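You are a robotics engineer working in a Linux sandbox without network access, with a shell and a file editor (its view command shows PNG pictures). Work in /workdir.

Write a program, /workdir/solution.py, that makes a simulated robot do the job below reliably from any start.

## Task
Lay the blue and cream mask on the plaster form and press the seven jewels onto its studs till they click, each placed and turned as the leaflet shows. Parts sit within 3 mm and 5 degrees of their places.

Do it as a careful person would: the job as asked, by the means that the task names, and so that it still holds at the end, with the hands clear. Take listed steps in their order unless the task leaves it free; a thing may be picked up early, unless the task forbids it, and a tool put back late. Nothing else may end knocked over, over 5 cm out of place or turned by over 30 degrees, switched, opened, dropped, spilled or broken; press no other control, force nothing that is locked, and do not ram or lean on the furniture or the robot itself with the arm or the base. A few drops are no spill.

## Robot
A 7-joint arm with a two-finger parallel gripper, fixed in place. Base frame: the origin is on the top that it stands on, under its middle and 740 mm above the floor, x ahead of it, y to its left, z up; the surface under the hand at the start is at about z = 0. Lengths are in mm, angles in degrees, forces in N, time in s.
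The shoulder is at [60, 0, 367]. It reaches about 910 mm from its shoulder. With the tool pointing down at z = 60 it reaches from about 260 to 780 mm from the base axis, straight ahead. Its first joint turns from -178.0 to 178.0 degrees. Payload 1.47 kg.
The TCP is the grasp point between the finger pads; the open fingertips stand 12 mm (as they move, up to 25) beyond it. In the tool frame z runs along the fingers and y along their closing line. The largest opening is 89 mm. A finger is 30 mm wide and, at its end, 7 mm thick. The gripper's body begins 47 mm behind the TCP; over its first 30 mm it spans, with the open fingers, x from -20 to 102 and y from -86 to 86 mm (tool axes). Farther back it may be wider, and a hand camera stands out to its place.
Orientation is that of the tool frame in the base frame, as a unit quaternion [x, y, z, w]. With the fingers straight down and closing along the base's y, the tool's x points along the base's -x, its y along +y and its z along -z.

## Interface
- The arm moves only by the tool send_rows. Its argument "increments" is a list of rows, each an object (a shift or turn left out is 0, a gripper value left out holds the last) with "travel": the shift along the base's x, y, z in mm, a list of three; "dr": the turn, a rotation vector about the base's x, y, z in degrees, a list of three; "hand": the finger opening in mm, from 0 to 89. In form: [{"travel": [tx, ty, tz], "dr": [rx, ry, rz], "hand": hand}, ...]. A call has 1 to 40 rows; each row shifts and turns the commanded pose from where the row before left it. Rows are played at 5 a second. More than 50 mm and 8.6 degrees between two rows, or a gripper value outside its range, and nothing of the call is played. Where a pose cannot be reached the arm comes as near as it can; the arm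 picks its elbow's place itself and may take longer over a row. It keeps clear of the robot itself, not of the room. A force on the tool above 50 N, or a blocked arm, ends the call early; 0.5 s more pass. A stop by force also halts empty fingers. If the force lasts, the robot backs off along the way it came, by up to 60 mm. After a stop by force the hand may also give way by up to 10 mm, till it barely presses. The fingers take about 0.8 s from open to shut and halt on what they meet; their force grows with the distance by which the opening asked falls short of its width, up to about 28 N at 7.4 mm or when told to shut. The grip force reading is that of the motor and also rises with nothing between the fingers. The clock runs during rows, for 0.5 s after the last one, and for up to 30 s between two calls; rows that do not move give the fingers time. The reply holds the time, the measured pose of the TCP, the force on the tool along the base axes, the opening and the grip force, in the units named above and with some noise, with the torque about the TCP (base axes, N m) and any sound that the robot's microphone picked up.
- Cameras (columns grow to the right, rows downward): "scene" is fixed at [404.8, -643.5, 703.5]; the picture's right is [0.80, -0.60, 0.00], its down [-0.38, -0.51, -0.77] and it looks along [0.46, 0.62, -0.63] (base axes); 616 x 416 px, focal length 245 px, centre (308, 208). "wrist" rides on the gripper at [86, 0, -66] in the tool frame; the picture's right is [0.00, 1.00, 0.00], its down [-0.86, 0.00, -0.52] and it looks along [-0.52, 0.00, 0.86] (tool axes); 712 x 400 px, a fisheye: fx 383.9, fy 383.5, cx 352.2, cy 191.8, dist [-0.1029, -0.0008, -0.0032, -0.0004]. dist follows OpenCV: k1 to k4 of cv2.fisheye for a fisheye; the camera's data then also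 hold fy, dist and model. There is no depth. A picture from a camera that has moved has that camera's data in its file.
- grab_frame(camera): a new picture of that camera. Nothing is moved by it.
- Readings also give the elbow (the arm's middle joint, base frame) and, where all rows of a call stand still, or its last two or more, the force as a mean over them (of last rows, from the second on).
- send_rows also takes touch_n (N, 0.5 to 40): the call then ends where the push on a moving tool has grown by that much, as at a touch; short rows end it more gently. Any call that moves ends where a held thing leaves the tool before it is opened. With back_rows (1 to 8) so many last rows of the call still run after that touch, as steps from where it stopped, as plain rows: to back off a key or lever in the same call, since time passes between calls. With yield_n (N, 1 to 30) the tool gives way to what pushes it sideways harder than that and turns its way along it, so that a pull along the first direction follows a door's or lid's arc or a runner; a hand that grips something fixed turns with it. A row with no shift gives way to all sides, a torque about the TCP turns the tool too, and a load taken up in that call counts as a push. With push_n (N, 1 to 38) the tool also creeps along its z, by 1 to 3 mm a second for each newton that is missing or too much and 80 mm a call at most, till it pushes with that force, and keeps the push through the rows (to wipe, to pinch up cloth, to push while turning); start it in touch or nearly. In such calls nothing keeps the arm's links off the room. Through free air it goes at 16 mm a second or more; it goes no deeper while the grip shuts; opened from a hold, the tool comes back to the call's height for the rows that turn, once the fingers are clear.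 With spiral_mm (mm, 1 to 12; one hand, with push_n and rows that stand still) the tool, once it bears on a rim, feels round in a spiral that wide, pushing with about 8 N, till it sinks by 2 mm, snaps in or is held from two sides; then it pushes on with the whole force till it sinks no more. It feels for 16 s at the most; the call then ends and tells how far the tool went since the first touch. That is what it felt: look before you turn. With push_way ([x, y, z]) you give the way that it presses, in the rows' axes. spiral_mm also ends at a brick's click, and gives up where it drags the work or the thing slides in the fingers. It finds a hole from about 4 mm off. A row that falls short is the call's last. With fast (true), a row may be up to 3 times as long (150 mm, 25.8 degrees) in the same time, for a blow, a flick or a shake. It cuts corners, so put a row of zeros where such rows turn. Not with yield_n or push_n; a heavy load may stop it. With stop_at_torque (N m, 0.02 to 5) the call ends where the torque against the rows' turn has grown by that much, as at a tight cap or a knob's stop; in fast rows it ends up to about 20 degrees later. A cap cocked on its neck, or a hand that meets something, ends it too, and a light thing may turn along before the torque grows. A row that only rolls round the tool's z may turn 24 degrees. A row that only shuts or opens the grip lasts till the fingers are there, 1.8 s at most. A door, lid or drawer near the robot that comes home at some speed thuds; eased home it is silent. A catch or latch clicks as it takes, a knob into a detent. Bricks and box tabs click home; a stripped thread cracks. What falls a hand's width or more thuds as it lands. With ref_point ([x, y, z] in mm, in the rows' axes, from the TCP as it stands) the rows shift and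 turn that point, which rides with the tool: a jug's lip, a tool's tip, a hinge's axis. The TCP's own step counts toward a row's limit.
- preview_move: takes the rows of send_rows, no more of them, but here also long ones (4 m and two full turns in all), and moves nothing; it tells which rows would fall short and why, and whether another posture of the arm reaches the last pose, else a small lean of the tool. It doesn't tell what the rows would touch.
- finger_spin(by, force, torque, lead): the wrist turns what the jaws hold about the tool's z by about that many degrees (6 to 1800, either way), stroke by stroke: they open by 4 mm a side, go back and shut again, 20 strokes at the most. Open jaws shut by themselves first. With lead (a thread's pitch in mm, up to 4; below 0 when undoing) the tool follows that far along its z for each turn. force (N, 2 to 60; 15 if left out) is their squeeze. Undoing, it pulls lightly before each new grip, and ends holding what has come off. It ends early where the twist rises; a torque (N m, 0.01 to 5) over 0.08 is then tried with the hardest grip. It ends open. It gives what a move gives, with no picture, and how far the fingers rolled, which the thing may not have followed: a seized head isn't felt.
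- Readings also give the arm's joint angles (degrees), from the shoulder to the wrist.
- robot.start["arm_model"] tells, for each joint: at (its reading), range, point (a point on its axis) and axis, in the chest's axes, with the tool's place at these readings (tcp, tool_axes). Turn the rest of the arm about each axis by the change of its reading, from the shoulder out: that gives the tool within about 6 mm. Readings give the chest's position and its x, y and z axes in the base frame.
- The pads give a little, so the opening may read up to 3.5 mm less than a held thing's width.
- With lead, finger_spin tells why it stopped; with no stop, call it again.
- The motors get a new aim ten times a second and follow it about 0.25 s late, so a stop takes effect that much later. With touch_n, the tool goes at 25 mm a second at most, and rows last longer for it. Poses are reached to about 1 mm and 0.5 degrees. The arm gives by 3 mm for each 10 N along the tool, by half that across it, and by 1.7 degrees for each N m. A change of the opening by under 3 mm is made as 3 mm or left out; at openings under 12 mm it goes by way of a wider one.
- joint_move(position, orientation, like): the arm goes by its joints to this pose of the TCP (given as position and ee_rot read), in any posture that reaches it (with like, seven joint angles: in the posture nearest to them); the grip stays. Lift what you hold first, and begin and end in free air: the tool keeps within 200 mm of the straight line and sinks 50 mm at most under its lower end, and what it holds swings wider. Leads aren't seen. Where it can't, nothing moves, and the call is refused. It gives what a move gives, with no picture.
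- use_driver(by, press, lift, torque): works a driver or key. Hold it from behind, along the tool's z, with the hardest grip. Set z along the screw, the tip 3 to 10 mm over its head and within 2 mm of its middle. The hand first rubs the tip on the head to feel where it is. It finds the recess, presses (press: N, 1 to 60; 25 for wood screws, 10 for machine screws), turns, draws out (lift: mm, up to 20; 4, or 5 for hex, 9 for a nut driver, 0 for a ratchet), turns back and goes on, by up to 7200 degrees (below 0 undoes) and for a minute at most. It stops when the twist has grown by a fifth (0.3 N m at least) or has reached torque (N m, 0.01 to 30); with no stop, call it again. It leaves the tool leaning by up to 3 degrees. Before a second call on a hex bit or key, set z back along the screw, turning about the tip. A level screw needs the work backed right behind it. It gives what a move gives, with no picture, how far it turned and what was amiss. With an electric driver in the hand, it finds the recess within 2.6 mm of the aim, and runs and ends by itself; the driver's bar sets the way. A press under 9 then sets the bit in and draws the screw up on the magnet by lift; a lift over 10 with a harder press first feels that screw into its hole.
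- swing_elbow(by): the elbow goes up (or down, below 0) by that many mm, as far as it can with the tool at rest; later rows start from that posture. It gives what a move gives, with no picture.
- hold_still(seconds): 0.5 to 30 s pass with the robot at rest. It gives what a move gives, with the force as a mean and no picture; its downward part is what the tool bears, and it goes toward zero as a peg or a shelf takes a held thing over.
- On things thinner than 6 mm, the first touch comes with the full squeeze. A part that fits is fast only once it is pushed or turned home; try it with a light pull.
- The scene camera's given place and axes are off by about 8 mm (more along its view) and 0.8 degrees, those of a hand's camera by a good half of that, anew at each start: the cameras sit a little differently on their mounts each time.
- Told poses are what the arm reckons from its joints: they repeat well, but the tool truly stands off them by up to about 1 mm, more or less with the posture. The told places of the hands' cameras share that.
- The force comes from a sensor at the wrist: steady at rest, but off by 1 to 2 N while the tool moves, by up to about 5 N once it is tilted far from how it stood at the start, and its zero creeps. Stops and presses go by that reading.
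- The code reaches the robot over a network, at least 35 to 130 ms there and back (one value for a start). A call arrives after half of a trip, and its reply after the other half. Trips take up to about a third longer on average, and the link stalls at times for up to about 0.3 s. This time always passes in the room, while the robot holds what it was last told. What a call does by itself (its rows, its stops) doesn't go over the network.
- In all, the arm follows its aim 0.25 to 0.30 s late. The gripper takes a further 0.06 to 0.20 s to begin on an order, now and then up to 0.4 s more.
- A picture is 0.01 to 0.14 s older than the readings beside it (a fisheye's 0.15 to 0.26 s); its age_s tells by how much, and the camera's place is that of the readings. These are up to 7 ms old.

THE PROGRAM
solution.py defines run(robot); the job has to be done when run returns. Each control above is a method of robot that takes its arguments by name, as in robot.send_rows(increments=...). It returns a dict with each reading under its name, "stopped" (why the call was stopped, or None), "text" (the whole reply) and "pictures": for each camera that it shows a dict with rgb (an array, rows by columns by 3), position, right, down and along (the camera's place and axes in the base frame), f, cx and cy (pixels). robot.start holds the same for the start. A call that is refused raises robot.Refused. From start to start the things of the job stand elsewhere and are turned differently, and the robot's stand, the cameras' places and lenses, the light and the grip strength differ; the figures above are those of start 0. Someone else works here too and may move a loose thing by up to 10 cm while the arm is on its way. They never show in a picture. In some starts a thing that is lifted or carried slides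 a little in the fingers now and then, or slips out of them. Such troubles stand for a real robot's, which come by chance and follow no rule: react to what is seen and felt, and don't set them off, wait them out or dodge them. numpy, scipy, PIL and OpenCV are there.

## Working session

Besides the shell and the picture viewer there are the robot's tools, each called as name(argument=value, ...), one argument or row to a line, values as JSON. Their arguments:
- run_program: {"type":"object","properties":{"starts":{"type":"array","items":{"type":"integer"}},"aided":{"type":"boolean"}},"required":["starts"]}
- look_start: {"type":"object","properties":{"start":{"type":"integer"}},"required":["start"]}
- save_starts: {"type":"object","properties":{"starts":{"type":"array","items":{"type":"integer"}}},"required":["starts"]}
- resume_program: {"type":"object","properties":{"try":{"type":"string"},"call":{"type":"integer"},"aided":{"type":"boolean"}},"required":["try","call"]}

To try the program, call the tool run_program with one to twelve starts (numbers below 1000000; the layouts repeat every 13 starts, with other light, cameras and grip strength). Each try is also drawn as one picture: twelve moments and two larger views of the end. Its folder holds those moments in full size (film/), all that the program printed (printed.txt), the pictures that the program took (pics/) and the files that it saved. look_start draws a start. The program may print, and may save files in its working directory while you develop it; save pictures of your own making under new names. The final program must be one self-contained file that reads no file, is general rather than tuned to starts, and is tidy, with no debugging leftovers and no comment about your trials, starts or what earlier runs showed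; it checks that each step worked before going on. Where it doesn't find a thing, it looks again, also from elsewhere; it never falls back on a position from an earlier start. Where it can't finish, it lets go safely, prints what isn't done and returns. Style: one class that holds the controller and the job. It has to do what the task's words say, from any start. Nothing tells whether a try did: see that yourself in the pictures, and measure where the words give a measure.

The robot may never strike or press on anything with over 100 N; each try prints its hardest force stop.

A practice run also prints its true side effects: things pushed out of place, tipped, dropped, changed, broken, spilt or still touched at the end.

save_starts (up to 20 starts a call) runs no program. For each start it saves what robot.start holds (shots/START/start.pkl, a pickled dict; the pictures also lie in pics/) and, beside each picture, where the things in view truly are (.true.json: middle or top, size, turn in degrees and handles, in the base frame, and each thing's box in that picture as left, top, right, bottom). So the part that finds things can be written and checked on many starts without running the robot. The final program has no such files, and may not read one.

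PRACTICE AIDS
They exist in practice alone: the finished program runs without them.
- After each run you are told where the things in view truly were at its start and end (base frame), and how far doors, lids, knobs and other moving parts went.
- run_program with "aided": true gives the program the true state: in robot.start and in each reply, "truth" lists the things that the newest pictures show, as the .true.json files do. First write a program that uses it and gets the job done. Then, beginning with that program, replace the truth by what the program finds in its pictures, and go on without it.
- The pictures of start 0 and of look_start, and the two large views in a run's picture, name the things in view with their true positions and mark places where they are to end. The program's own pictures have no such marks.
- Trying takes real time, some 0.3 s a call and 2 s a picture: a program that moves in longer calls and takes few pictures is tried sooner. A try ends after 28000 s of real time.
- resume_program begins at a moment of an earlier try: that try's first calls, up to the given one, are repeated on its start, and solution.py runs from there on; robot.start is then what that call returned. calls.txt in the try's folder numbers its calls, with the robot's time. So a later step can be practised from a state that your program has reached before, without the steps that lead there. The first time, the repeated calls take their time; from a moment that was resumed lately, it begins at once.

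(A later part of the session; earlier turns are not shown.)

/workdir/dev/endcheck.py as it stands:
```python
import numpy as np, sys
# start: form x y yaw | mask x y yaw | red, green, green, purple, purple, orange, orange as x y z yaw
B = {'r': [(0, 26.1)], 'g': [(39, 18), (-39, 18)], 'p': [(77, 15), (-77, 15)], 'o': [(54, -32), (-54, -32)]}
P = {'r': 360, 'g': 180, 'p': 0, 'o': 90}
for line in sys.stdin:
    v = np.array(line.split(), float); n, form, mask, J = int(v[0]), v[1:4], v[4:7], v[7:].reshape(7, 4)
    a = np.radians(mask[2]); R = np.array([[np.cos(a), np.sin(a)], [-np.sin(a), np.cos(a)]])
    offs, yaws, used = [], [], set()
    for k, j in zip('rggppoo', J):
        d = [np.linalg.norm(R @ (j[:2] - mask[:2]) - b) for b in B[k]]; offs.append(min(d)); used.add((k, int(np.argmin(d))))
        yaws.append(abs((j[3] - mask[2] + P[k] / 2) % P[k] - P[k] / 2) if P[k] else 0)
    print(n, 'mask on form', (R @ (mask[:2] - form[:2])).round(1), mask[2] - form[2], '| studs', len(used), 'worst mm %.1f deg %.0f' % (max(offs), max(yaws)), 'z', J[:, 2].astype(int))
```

View /workdir/runs/079_start6010/film.png

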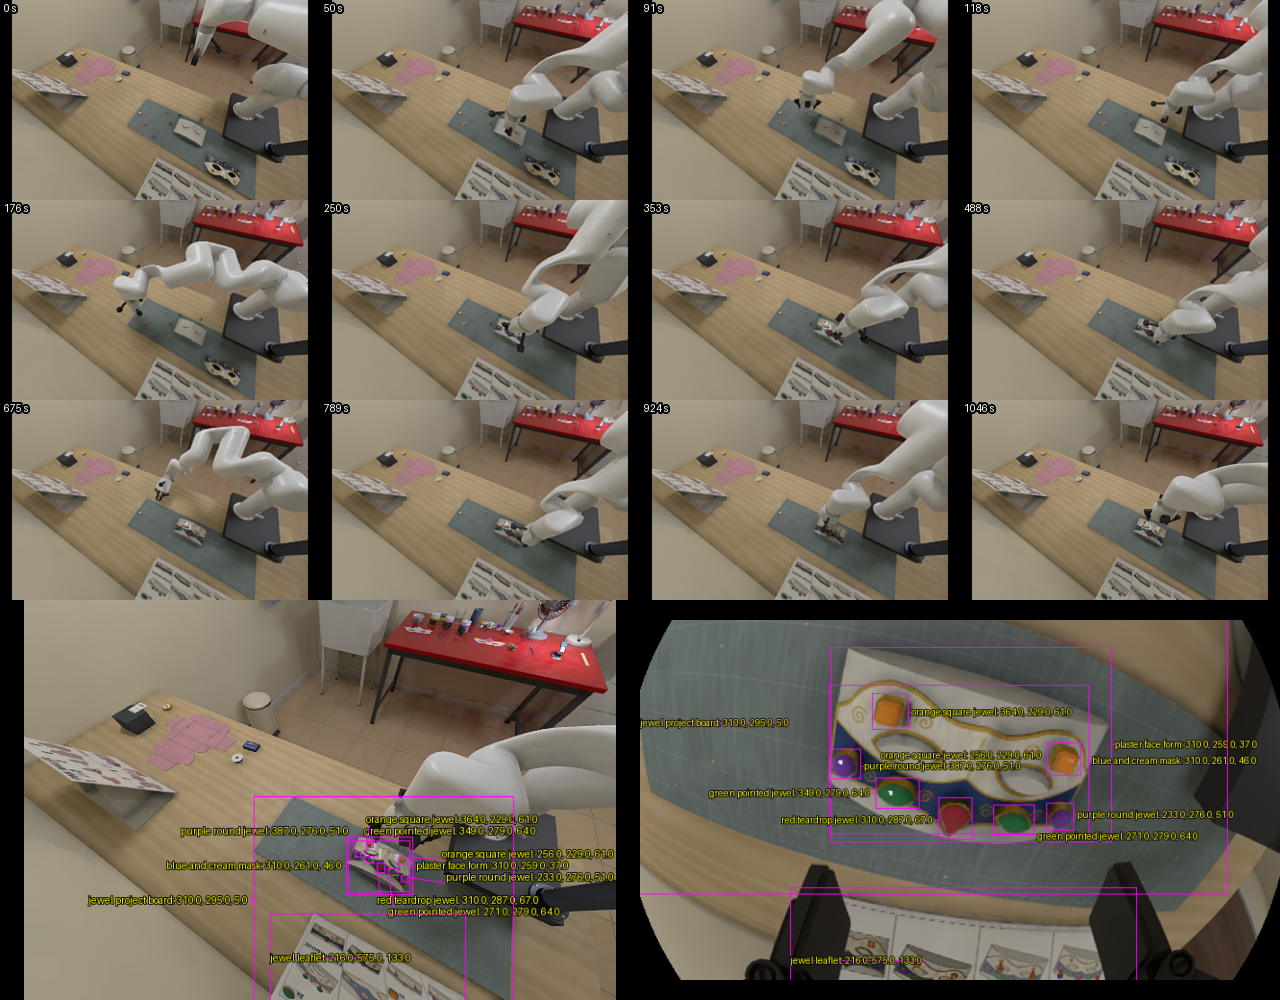

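run_program(
  starts=[91020,160485,260147,391344,520127,650285,780170,910015,32542,45651,58600,71550],
)

```text
start 91020: the program ran to its end; ended at 952 s after 603 calls; force stops 0; side effects: none; picture: runs/080_start91020/film.png
truly, at the start (base frame, mm): plaster face form middle [566.0, 194.0, 37.0], turned -135.0 degrees; blue and cream mask middle [788.0, 313.0, 32.0], turned -122.0 degrees; red teardrop jewel middle [391.0, -142.0, 16.0], turned -121.0 degrees; green pointed jewel middle [492.0, 240.0, 16.0], turned -128.0 degrees; green pointed jewel middle [415.0, -105.0, 16.0], turned -2.0 degrees; purple round jewel middle [370.0, 10.0, 16.0], turned -98.0 degrees; purple round jewel middle [618.0, 57.0, 16.0], turned 42.0 degrees; orange square jewel middle [433.0, -39.0, 16.0], turned 167.0 degrees; orange square jewel middle [378.0, 166.0, 7.0], turned -24.0 degrees; jewel project board middle [591.0, 169.0, 5.0], turned -135.0 degrees
truly, at the end (base frame, mm): plaster face form middle [567.0, 195.0, 37.0], turned -135.0 degrees; blue and cream mask middle [568.0, 194.0, 46.0], turned -135.0 degrees; red teardrop jewel middle [587.0, 175.0, 67.0], turned -134.0 degrees; green pointed jewel middle [609.0, 209.0, 64.0], turned 45.0 degrees; green pointed jewel middle [554.0, 153.0, 64.0], turned 45.0 degrees; purple round jewel middle [525.0, 129.0, 51.0], turned -53.0 degrees; purple round jewel middle [633.0, 238.0, 51.0], turned 81.0 degrees; orange square jewel middle [584.0, 255.0, 61.0], turned 135.0 degrees; orange square jewel middle [508.0, 178.0, 61.0], turned -45.0 degrees; jewel project board middle [592.0, 169.0, 5.0], turned -135.0 degrees; jewel leaflet middle [725.0, -73.0, 133.0], turned -140.0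 degrees
Done: the mask is on the form with all seven jewels.

start 160485: the program ran to its end; ended at 1093 s after 676 calls; force stops 0; side effects: none; picture: runs/080_start160485/film.png
truly, at the start (base frame, mm): plaster face form middle [249.0, 519.0, 37.0], turned -42.0 degrees; blue and cream mask middle [334.0, 765.0, 32.0], turned 98.0 degrees; red teardrop jewel middle [449.0, 264.0, 7.0], turned -135.0 degrees; green pointed jewel middle [267.0, 299.0, 16.0], turned -166.0 degrees; green pointed jewel middle [231.0, 206.0, 16.0], turned -24.0 degrees; purple round jewel middle [307.0, 315.0, 16.0], turned 1.0 degrees; purple round jewel middle [405.0, 496.0, 16.0], turned -14.0 degrees; orange square jewel middle [167.0, 315.0, 16.0], turned -175.0 degrees; orange square jewel middle [322.0, 149.0, 16.0], turned 106.0 degrees; jewel project board middle [295.0, 540.0, 5.0], turned -90.0 degrees; jewel leaflet middle [571.0, 543.0, 133.0], turned -94.0 degrees
truly, at the end (base frame, mm): plaster face form middle [249.0, 520.0, 37.0], turned -42.0 degrees; blue and cream mask middle [250.0, 521.0, 46.0], turned -42.0 degrees; red teardrop jewel middle [268.0, 541.0, 67.0], turned -42.0 degrees; green pointed jewel middle [233.0, 561.0, 64.0], turned -43.0 degrees; green pointed jewel middle [291.0, 509.0, 64.0], turned 138.0 degrees; purple round jewel middle [203.0, 584.0, 51.0], turned 81.0 degrees; purple round jewel middle [318.0, 481.0, 51.0], turned 62.0 degrees; orange square jewel middle [269.0, 461.0, 61.0], turned 139.0 degrees; orange square jewel middle [189.0, 533.0, 61.0], turned 139.0 degrees; jewel project board middle [295.0, 540.0, 5.0], turned -90.0 degrees; jewel leaflet middle [571.0, 543.0, 133.0], turned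 -94.0 degrees
What was held has slipped out of the fingers.
Done: the mask is on the form with all seven jewels.

start 260147: the program ran to its end; ended at 965 s after 593 calls; force stops 0; side effects: none; picture: runs/080_start260147/film.png
truly, at the start (base frame, mm): plaster face form middle [310.0, 259.0, 37.0], turned 0.0 degrees; blue and cream mask middle [81.0, 368.0, 32.0], turned -176.0 degrees; red teardrop jewel middle [603.0, 357.0, 16.0], turned 110.0 degrees; green pointed jewel middle [447.0, 269.0, 16.0], turned -94.0 degrees; green pointed jewel middle [414.0, 177.0, 16.0], turned 2.0 degrees; purple round jewel middle [265.0, 134.0, 7.0], turned -59.0 degrees; purple round jewel middle [503.0, 400.0, 16.0], turned -127.0 degrees; orange square jewel middle [678.0, 303.0, 16.0], turned -128.0 degrees; orange square jewel middle [511.0, 204.0, 16.0], turned 104.0 degrees
truly, at the end (base frame, mm): plaster face form middle [310.0, 259.0, 37.0], turned 0.0 degrees; blue and cream mask middle [310.0, 261.0, 46.0], turned 0.0 degrees; red teardrop jewel middle [310.0, 288.0, 67.0], turned 0.0 degrees; green pointed jewel middle [349.0, 279.0, 64.0], turned 180.0 degrees; green pointed jewel middle [271.0, 279.0, 64.0], turned 0.0 degrees; purple round jewel middle [233.0, 276.0, 51.0], turned 71.0 degrees; purple round jewel middle [387.0, 276.0, 52.0], turned -172.0 degrees; orange square jewel middle [256.0, 229.0, 61.0], turned -89.0 degrees; orange square jewel middle [364.0, 229.0, 61.0], turned -180.0 degrees; jewel project board middle [310.0, 295.0, 5.0], turned 0.0 degrees; jewel leaflet middle [216.0, 575.0, 133.0], turned 3.0 degrees
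Done: the mask is on the form with all seven jewels.

start 391344: the program ran to its end; ended at 1124 s after 694 calls; force stops 0; side effects: none; picture: runs/080_start391344/film.png
truly, at the start (base frame, mm): plaster face form middle [302.0, 231.0, 37.0], turned -77.0 degrees; blue and cream mask middle [14.0, 276.0, 32.0], turned 6.0 degrees; red teardrop jewel middle [666.0, 295.0, 13.0], turned 111.0 degrees; green pointed jewel middle [187.0, 185.0, 16.0], turned 144.0 degrees; green pointed jewel middle [435.0, 159.0, 13.0], turned 59.0 degrees; purple round jewel middle [554.0, 258.0, 16.0], turned -50.0 degrees; purple round jewel middle [402.0, 288.0, 16.0], turned 36.0 degrees; orange square jewel middle [506.0, 350.0, 16.0], turned -145.0 degrees; orange square jewel middle [589.0, 361.0, 16.0], turned -106.0 degrees; jewel leaflet middle [269.0, 581.0, 133.0], turned 0.0 degrees; jewel project board middle [260.0, 295.0, 5.0], turned 0.0 degrees
truly, at the end (base frame, mm): plaster face form middle [302.0, 231.0, 37.0], turned -76.0 degrees; blue and cream mask middle [304.0, 232.0, 46.0], turned -77.0 degrees; red teardrop jewel middle [329.0, 238.0, 67.0], turned -76.0 degrees; green pointed jewel middle [330.0, 198.0, 64.0], turned -76.0 degrees; green pointed jewel middle [312.0, 274.0, 64.0], turned 104.0 degrees; purple round jewel middle [336.0, 161.0, 51.0], turned 24.0 degrees; purple round jewel middle [300.0, 310.0, 51.0], turned 93.0 degrees; orange square jewel middle [285.0, 172.0, 61.0], turned -167.0 degrees; orange square jewel middle [260.0, 277.0, 61.0], turned -166.0 degrees; jewel project board middle [260.0, 295.0, 5.0], turned 0.0 degrees; jewel leaflet middle [269.0, 581.0, 133.0], turned 0.0 degrees
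Done: the mask is on the form with all seven jewels.

start 520127: the program ran to its end; ended at 1133 s after 701 calls; force stops 0; side effects: none; picture: runs/080_start520127/film.png
truly, at the start (base frame, mm): plaster face form middle [260.0, 259.0, 37.0], turned 0.0 degrees; blue and cream mask middle [14.0, 276.0, 32.0], turned 6.0 degrees; red teardrop jewel middle [657.0, 280.0, 16.0], turned -75.0 degrees; green pointed jewel middle [223.0, 139.0, 7.0], turned -27.0 degrees; green pointed jewel middle [582.0, 344.0, 16.0], turned -142.0 degrees; purple round jewel middle [392.0, 156.0, 11.0], turned -78.0 degrees; purple round jewel middle [420.0, 411.0, 16.0], turned 167.0 degrees; orange square jewel middle [514.0, 157.0, 11.0], turned -122.0 degrees; orange square jewel middle [406.0, 195.0, 16.0], turned -26.0 degrees; jewel leaflet middle [224.0, 572.0, 133.0], turned 2.0 degrees; jewel project board middle [260.0, 295.0, 5.0], turned 0.0 degrees
truly, at the end (base frame, mm): plaster face form middle [261.0, 259.0, 37.0], turned 0.0 degrees; blue and cream mask middle [261.0, 261.0, 46.0], turned 0.0 degrees; red teardrop jewel middle [261.0, 287.0, 67.0], turned 1.0 degrees; green pointed jewel middle [222.0, 279.0, 64.0], turned -180.0 degrees; green pointed jewel middle [300.0, 279.0, 64.0], turned 180.0 degrees; purple round jewel middle [184.0, 276.0, 51.0], turned -171.0 degrees; purple round jewel middle [338.0, 276.0, 51.0], turned 122.0 degrees; orange square jewel middle [207.0, 229.0, 61.0], turned -90.0 degrees; orange square jewel middle [315.0, 229.0, 61.0], turned 0.0 degrees; jewel project board middle [260.0, 295.0, 5.0], turned 0.0 degrees; jewel leaflet middle [224.0, 572.0, 133.0], turned 2.0 degrees
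Done: the mask is on the form with all seven jewels.

start 650285: the program ran to its end; ended at 1010 s after 626 calls; force stops 0; side effects: none; picture: runs/080_start650285/film.png
truly, at the start (base frame, mm): plaster face form middle [342.0, 133.0, 35.0], turned -70.0 degrees; blue and cream mask middle [93.0, 257.0, 32.0], turned 7.0 degrees; red teardrop jewel middle [743.0, 286.0, 14.0], turned 64.0 degrees; green pointed jewel middle [182.0, 175.0, 16.0], turned 175.0 degrees; green pointed jewel middle [681.0, 346.0, 16.0], turned -73.0 degrees; purple round jewel middle [638.0, 166.0, 16.0], turned 56.0 degrees; purple round jewel middle [318.0, 327.0, 16.0], turned -171.0 degrees; orange square jewel middle [448.0, 186.0, 16.0], turned 109.0 degrees; orange square jewel middle [512.0, 197.0, 16.0], turned 106.0 degrees; jewel project board middle [339.0, 280.0, 5.0], turned 1.0 degrees
truly, at the end (base frame, mm): plaster face form middle [342.0, 133.0, 35.0], turned -70.0 degrees; blue and cream mask middle [343.0, 133.0, 45.0], turned -70.0 degrees; red teardrop jewel middle [368.0, 141.0, 67.0], turned -70.0 degrees; green pointed jewel middle [347.0, 175.0, 66.0], turned -71.0 degrees; green pointed jewel middle [374.0, 102.0, 61.0], turned -70.0 degrees; purple round jewel middle [331.0, 210.0, 56.0], turned 150.0 degrees; purple round jewel middle [384.0, 66.0, 45.0], turned -119.0 degrees; orange square jewel middle [332.0, 71.0, 55.0], turned 110.0 degrees; orange square jewel middle [295.0, 172.0, 62.0], turned 110.0 degrees; jewel project board middle [339.0, 281.0, 5.0], turned 1.0 degrees
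Done: the mask is on the form with all seven jewels.

start 780170: the program ran to its end; ended at 999 s after 591 calls; force stops 0; side effects: none; picture: runs/080_start780170/film.png
truly, at the start (base frame, mm): plaster face form middle [425.0, 155.0, 36.0], turned -79.0 degrees; blue and cream mask middle [145.0, 315.0, 32.0], turned -174.0 degrees; red teardrop jewel middle [710.0, 171.0, 16.0], turned 150.0 degrees; green pointed jewel middle [635.0, 229.0, 16.0], turned -34.0 degrees; green pointed jewel middle [722.0, 403.0, 16.0], turned -168.0 degrees; purple round jewel middle [653.0, 406.0, 16.0], turned 177.0 degrees; purple round jewel middle [426.0, 292.0, 16.0], turned -39.0 degrees; orange square jewel middle [712.0, 251.0, 16.0], turned -78.0 degrees; orange square jewel middle [517.0, 268.0, 16.0], turned 127.0 degrees; jewel project board middle [380.0, 289.0, 5.0], turned 2.0 degrees; jewel leaflet middle [333.0, 569.0, 133.0], turned -1.0 degrees
truly, at the end (base frame, mm): plaster face form middle [425.0, 155.0, 36.0], turned -79.0 degrees; blue and cream mask middle [427.0, 154.0, 46.0], turned -79.0 degrees; red teardrop jewel middle [453.0, 157.0, 67.0], turned -80.0 degrees; green pointed jewel middle [453.0, 118.0, 61.0], turned 100.0 degrees; green pointed jewel middle [438.0, 194.0, 68.0], turned -78.0 degrees; purple round jewel middle [427.0, 232.0, 58.0], turned 64.0 degrees; purple round jewel middle [457.0, 81.0, 44.0], turned 18.0 degrees; orange square jewel middle [386.0, 200.0, 64.0], turned -78.0 degrees; orange square jewel middle [406.0, 94.0, 55.0], turned 101.0 degrees; jewel project board middle [380.0, 289.0, 5.0], turned 2.0 degrees; jewel leaflet middle [333.0, 569.0, 133.0], turned -1.0 degrees
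Done: the mask is on the form with all seven jewels.

start 910015: the program ran to its end; ended at 1138 s after 686 calls; force stops 0; side effects: none; picture: runs/080_start910015/film.png
truly, at the start (base frame, mm): plaster face form middle [418.0, 174.0, 37.0], turned -147.0 degrees; blue and cream mask middle [120.0, 260.0, 32.0], turned 8.0 degrees; red teardrop jewel middle [653.0, 366.0, 16.0], turned -45.0 degrees; green pointed jewel middle [773.0, 270.0, 13.0], turned 18.0 degrees; green pointed jewel middle [568.0, 217.0, 16.0], turned -37.0 degrees; purple round jewel middle [697.0, 190.0, 16.0], turned -170.0 degrees; purple round jewel middle [582.0, 352.0, 16.0], turned -124.0 degrees; orange square jewel middle [731.0, 326.0, 16.0], turned 174.0 degrees; orange square jewel middle [633.0, 458.0, 8.0], turned 99.0 degrees; jewel project board middle [366.0, 288.0, 5.0], turned 2.0 degrees; jewel leaflet middle [454.0, 575.0, 133.0], turned 2.0 degrees
truly, at the end (base frame, mm): plaster face form middle [419.0, 174.0, 37.0], turned -147.0 degrees; blue and cream mask middle [420.0, 173.0, 46.0], turned -147.0 degrees; red teardrop jewel middle [435.0, 151.0, 67.0], turned -146.0 degrees; green pointed jewel middle [463.0, 179.0, 64.0], turned 33.0 degrees; green pointed jewel middle [397.0, 136.0, 64.0], turned 32.0 degrees; purple round jewel middle [493.0, 202.0, 51.0], turned -152.0 degrees; purple round jewel middle [364.0, 118.0, 51.0], turned -121.0 degrees; orange square jewel middle [357.0, 170.0, 61.0], turned 123.0 degrees; orange square jewel middle [448.0, 229.0, 61.0], turned -147.0 degrees; jewel project board middle [366.0, 288.0, 5.0], turned 2.0 degrees; jewel leaflet middle [454.0, 575.0, 133.0], turned 2.0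 degrees
Done: the mask is on the form with all seven jewels.

start 32542: the program ran to its end; ended at 1034 s after 664 calls; force stops 0; side effects: none; picture: runs/080_start32542/film.png
truly, at the start (base frame, mm): plaster face form middle [596.0, -157.0, 37.0], turned -85.0 degrees; blue and cream mask middle [820.0, -333.0, 32.0], turned -23.0 degrees; red teardrop jewel middle [287.0, -305.0, 16.0], turned 122.0 degrees; green pointed jewel middle [497.0, -242.0, 16.0], turned 6.0 degrees; green pointed jewel middle [359.0, -243.0, 16.0], turned 61.0 degrees; purple round jewel middle [370.0, -381.0, 16.0], turned -9.0 degrees; orange square jewel middle [208.0, -303.0, 16.0], turned -112.0 degrees; orange square jewel middle [260.0, -381.0, 16.0], turned -56.0 degrees
truly, at the end (base frame, mm): plaster face form middle [597.0, -158.0, 37.0], turned -85.0 degrees; blue and cream mask middle [599.0, -158.0, 46.0], turned -85.0 degrees; red teardrop jewel middle [625.0, -155.0, 67.0], turned -85.0 degrees; green pointed jewel middle [620.0, -195.0, 64.0], turned -86.0 degrees; green pointed jewel middle [613.0, -117.0, 64.0], turned 99.0 degrees; purple round jewel middle [607.0, -80.0, 51.0], turned -74.0 degrees; purple round jewel middle [620.0, -233.0, 51.0], turned -50.0 degrees; orange square jewel middle [572.0, -214.0, 61.0], turned -86.0 degrees; orange square jewel middle [562.0, -107.0, 61.0], turned 5.0 degrees; jewel project board middle [576.0, -284.0, 5.0], turned -177.0 degrees; jewel leaflet middle [538.0, -566.0, 133.0], turned -178.0 degrees
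What was held has slipped out of the fingers.
The green jewel has shifted in the fingers and is taken anew.
Done: the mask is on the form with all seven jewels.

start 45651: the program ran to its end; ended at 1129 s after 696 calls; force stops 0; side effects: none; picture: runs/080_start45651/film.png
truly, at the start (base frame, mm): plaster face form middle [429.0, -44.0, 37.0], turned 121.0 degrees; blue and cream mask middle [267.0, 103.0, 32.0], turned -37.0 degrees; red teardrop jewel middle [713.0, -304.0, 16.0], turned -141.0 degrees; green pointed jewel middle [593.0, -401.0, 8.0], turned 109.0 degrees; green pointed jewel middle [759.0, -125.0, 8.0], turned -64.0 degrees; purple round jewel middle [402.0, -187.0, 11.0], turned 8.0 degrees; purple round jewel middle [565.0, -141.0, 16.0], turned 22.0 degrees; orange square jewel middle [635.0, -231.0, 16.0], turned -97.0 degrees; orange square jewel middle [518.0, -329.0, 8.0], turned 18.0 degrees; jewel leaflet middle [705.0, 96.0, 133.0], turned -43.0 degrees; jewel project board middle [460.0, -51.0, 5.0], turned -43.0 degrees
truly, at the end (base frame, mm): plaster face form middle [429.0, -44.0, 37.0], turned 121.0 degrees; blue and cream mask middle [427.0, -46.0, 46.0], turned 121.0 degrees; red teardrop jewel middle [405.0, -59.0, 67.0], turned 122.0 degrees; green pointed jewel middle [392.0, -22.0, 64.0], turned 121.0 degrees; green pointed jewel middle [432.0, -88.0, 64.0], turned 121.0 degrees; purple round jewel middle [455.0, -119.0, 51.0], turned -87.0 degrees; purple round jewel middle [375.0, 12.0, 51.0], turned -21.0 degrees; orange square jewel middle [427.0, 17.0, 61.0], turned -58.0 degrees; orange square jewel middle [483.0, -75.0, 61.0], turned 31.0 degrees; jewel project board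 middle [460.0, -51.0, 5.0], turned -43.0 degrees; jewel leaflet middle [705.0, 96.0, 133.0], turned -43.0 degrees
Done: the mask is on the form with all seven jewels.

start 58600: the program ran to its end; ended at 1132 s after 696 calls; force stops 0; side effects: none; picture: runs/080_start58600/film.png
truly, at the start (base frame, mm): plaster face form middle [610.0, 261.0, 37.0], turned 143.0 degrees; blue and cream mask middle [765.0, 386.0, 32.0], turned -129.0 degrees; red teardrop jewel middle [425.0, 194.0, 16.0], turned 160.0 degrees; green pointed jewel middle [441.0, -98.0, 16.0], turned 62.0 degrees; green pointed jewel middle [400.0, 129.0, 16.0], turned -160.0 degrees; purple round jewel middle [332.0, 58.0, 16.0], turned -38.0 degrees; purple round jewel middle [584.0, 41.0, 16.0], turned 151.0 degrees; orange square jewel middle [428.0, -55.0, 16.0], turned -14.0 degrees; orange square jewel middle [313.0, -71.0, 16.0], turned -40.0 degrees; jewel project board middle [606.0, 197.0, 5.0], turned -135.0 degrees
truly, at the end (base frame, mm): plaster face form middle [610.0, 261.0, 37.0], turned 143.0 degrees; blue and cream mask middle [609.0, 259.0, 46.0], turned 143.0 degrees; red teardrop jewel middle [593.0, 238.0, 67.0], turned 143.0 degrees; green pointed jewel middle [629.0, 221.0, 64.0], turned -38.0 degrees; green pointed jewel middle [567.0, 269.0, 64.0], turned 142.0 degrees; purple round jewel middle [661.0, 201.0, 51.0], turned -87.0 degrees; purple round jewel middle [539.0, 294.0, 51.0], turned 110.0 degrees; orange square jewel middle [586.0, 318.0, 61.0], turned 53.0 degrees; orange square jewel middle [672.0, 252.0, 61.0], turned 52.0 degrees; jewel project board middle [606.0, 197.0, 5.0], turned -135.0 degrees; jewel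 leaflet middle [726.0, -42.0, 133.0], turned -137.0 degrees
What was held has slipped out of the fingers.
The green jewel has shifted in the fingers and is taken anew.
The green jewel has shifted in the fingers and is taken anew.
Done: the mask is on the form with all seven jewels.

start 71550: the program ran to its end; ended at 1055 s after 656 calls; force stops 0; side effects: none; picture: runs/080_start71550/film.png
truly, at the start (base frame, mm): plaster face form middle [370.0, 264.0, 37.0], turned 0.0 degrees; blue and cream mask middle [119.0, 356.0, 32.0], turned -14.0 degrees; red teardrop jewel middle [646.0, 410.0, 16.0], turned 11.0 degrees; green pointed jewel middle [753.0, 225.0, 16.0], turned -102.0 degrees; green pointed jewel middle [404.0, 174.0, 16.0], turned 137.0 degrees; purple round jewel middle [346.0, 161.0, 11.0], turned 26.0 degrees; purple round jewel middle [450.0, 412.0, 16.0], turned 76.0 degrees; orange square jewel middle [634.0, 171.0, 16.0], turned -129.0 degrees; orange square jewel middle [601.0, 402.0, 16.0], turned 23.0 degrees
truly, at the end (base frame, mm): plaster face form middle [371.0, 264.0, 37.0], turned 0.0 degrees; blue and cream mask middle [371.0, 266.0, 46.0], turned 0.0 degrees; red teardrop jewel middle [371.0, 292.0, 67.0], turned -1.0 degrees; green pointed jewel middle [332.0, 284.0, 64.0], turned 180.0 degrees; green pointed jewel middle [410.0, 283.0, 64.0], turned -2.0 degrees; purple round jewel middle [294.0, 281.0, 51.0], turned 131.0 degrees; purple round jewel middle [448.0, 280.0, 51.0], turned 46.0 degrees; orange square jewel middle [317.0, 234.0, 61.0], turned -92.0 degrees; orange square jewel middle [425.0, 233.0, 61.0], turned 89.0 degrees; jewel project board middle [371.0, 300.0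, 5.0], turned 0.0 degrees; jewel leaflet middle [401.0, 562.0, 133.0], turned -4.0 degrees
Done: the mask is on the form with all seven jewels.
```

```bash
cd /workdir; python3 dev/endcheck.py <<'E'
91020 567 195 -135 568 194 -135 587 175 67 -134 609 209 64 45 554 153 64 45 525 129 51 -53 633 238 51 81 584 255 61 135 508 178 61 -45
160485 249 520 -42 250 521 -42 268 541 67 -42 233 561 64 -43 291 509 64 138 203 584 51 81 318 481 51 62 269 461 61 139 189 533 61 139
260147 310 259 0 310 261 0 310 288 67 0 349 279 64 180 271 279 64 0 233 276 51 71 387 276 52 -172 256 229 61 -89 364 229 61 -180
391344 302 231 -76 304 232 -77 329 238 67 -76 330 198 64 -76 312 274 64 104 336 161 51 24 300 310 51 93 285 172 61 -167 260 277 61 -166
520127 261 259 0 261 261 0 261 287 67 1 222 279 64 -180 300 279 64 180 184 276 51 -171 338 276 51 122 207 229 61 -90 315 229 61 0
650285 342 133 -70 343 133 -70 368 141 67 -70 347 175 66 -71 374 102 61 -70 331 210 56 150 384 66 45 -119 332 71 55 110 295 172 62 110
780170 425 155 -79 427 154 -79 453 157 67 -80 453 118 61 100 438 194 68 -78 427 232 58 64 457 81 44 18 386 200 64 -78 406 94 55 101
910015 419 174 -147 420 173 -147 435 151 67 -146 463 179 64 33 397 136 64 32 493 202 51 -152 364 118 51 -121 357 170 61 123 448 229 61 -147
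32542 597 -158 -85 599 -158 -85 625 -155 67 -85 620 -195 64 -86 613 -117 64 99 607 -80 51 -74 620 -233 51 -50 572 -214 61 -86 562 -107 61 5
45651 429 -44 121 427 -46 121 405 -59 67 122 392 -22 64 121 432 -88 64 121 455 -119 51 -87 375 12 51 -21 427 17 61 -58 483 -75 61 31
58600 610 261 143 609 259 143 593 238 67 143 629 221 64 -38 567 269 64 142 661 201 51 -87 539 294 51 110 586 318 61 53 672 252 61 52
71550 371 264 0 371 266 0 371 292 67 -1 332 284 64 180 410 283 64 -2 294 281 51 131 448 280 51 46 317 234 61 -92 425 233 61 89
E
cmp solution.py runs/080_start32542/solution.py && cmp solution.py runs/079_start6001/solution.py && echo "solution.py is the file that was run"
grep -cE "^class " solution.py; grep -nE "\bopen\(|pickle|truth|imread|imwrite|[Tt]rial|TODO|debug" solution.py; grep -n "print(" solution.py
```

```text
91020 mask on form [0.  1.4] 0.0 | studs 7 worst mm 1.1 deg 1 z [67 64 64 51 51 61 61]
160485 mask on form [0.1 1.4] 0.0 | studs 7 worst mm 0.8 deg 1 z [67 64 64 51 51 61 61]
260147 mask on form [0. 2.] 0.0 | studs 7 worst mm 0.9 deg 1 z [67 64 64 51 52 61 61]
391344 mask on form [-0.5  2.2] -1.0 | studs 7 worst mm 1.4 deg 1 z [67 64 64 51 51 61 61]
520127 mask on form [0. 2.] 0.0 | studs 7 worst mm 0.1 deg 1 z [67 64 64 51 51 61 61]
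650285 mask on form [0.3 0.9] 0.0 | studs 7 worst mm 1.0 deg 1 z [67 66 61 56 45 55 62]
780170 mask on form [1.4 1.8] 0.0 | studs 7 worst mm 2.0 deg 1 z [67 61 68 58 44 64 55]
910015 mask on form [-0.3  1.4] 0.0 | studs 7 worst mm 0.8 deg 1 z [67 64 64 51 51 61 61]
32542 mask on form [0.2 2. ] 0.0 | studs 7 worst mm 0.8 deg 4 z [67 64 64 51 51 61 61]
45651 mask on form [-0.7  2.7] 0.0 | studs 7 worst mm 1.4 deg 1 z [67 64 64 51 51 61 61]
58600 mask on form [-0.4  2.2] 0.0 | studs 7 worst mm 1.3 deg 1 z [67 64 64 51 51 61 61]
71550 mask on form [0. 2.] 0.0 | studs 7 worst mm 1.0 deg 2 z [67 64 64 51 51 61 61]
solution.py is the file that was run
1
632:            print("What was held has slipped out of the fingers.")
1838:                print(f"The {held.kind} jewel has shifted in the fingers and is taken anew.")
1971:            print(f"Stopped: {trouble}.")
1974:        print(f"Not done: {'; '.join(faults)}." if faults else "Done: the mask is on the form with all seven jewels.")
```

```bash
cd /workdir && cmp solution.py dev/final_079.py && echo "identical to validated build" && python3 -c "import ast;t=ast.parse(open('solution.py').read());print([ (type(n).__name__, n.name) for n in t.body if isinstance(n,(ast.ClassDef,ast.FunctionDef))])" && wc -l solution.py && (grep -nE "\bopen\(|truth|pickle|imwrite|imread|np\.load|np\.save" solution.py || echo "no file access or truth use")
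```

```text
identical to validated build
[('FunctionDef', 'first'), ('FunctionDef', 'unit'), ('FunctionDef', 'turn'), ('FunctionDef', 'turn_vector'), ('FunctionDef', 'frame'), ('FunctionDef', 'inverse'), ('FunctionDef', 'place'), ('FunctionDef', 'shifted'), ('FunctionDef', 'nudged'), ('FunctionDef', 'levelled'), ('FunctionDef', 'gap_between'), ('FunctionDef', 'azimuth'), ('FunctionDef', 'tilt_of'), ('FunctionDef', 'wrapped'), ('FunctionDef', 'hand_turn'), ('FunctionDef', 'lattice'), ('FunctionDef', 'box_distance'), ('FunctionDef', 'arch'), ('FunctionDef', 'nose'), ('FunctionDef', 'form_distance'), ('FunctionDef', 'mask_distance'), ('FunctionDef', 'jewel_distance'), ('FunctionDef', 'fingertip'), ('FunctionDef', 'hand_shape'), ('FunctionDef', 'finer'), ('FunctionDef', 'outward'), ('FunctionDef', 'outline'), ('FunctionDef', 'pinched'), ('FunctionDef', 'pinches'), ('FunctionDef', 'pinch_poses'), ('FunctionDef', 'cheek_grasps'), ('FunctionDef', 'stud_grasps'), ('FunctionDef', 'jewel_hold'), ('FunctionDef', 'jewel_corners'), ('FunctionDef', 'jewel_skin'), ('FunctionDef', 'apart'), ('FunctionDef', 'stands'), ('FunctionDef', 'letting_go_cost'), ('FunctionDef', 'tint_slopes'), ('FunctionDef', 'sample'), ('FunctionDef', 'floor_grid'), ('FunctionDef', 'best_spot'), ('FunctionDef', 'least_cost'), ('FunctionDef', 'colour_chart'), ('FunctionDef', 'silhouette'), ('FunctionDef', 'arched_block'), ('FunctionDef', 'form_edges'), ('FunctionDef', 'board_rim'), ('FunctionDef', 'board_edges'), ('FunctionDef', 'finger_edges'), ('FunctionDef', 'mask_line'), ('FunctionDef', 'mask_corners'), ('FunctionDef', 'mask_skin'), ('FunctionDef', 'mask_edges'), ('ClassDef', 'MaskJeweller'), ('FunctionDef', 'run')]
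1978 solution.py
no file access or truth use
```

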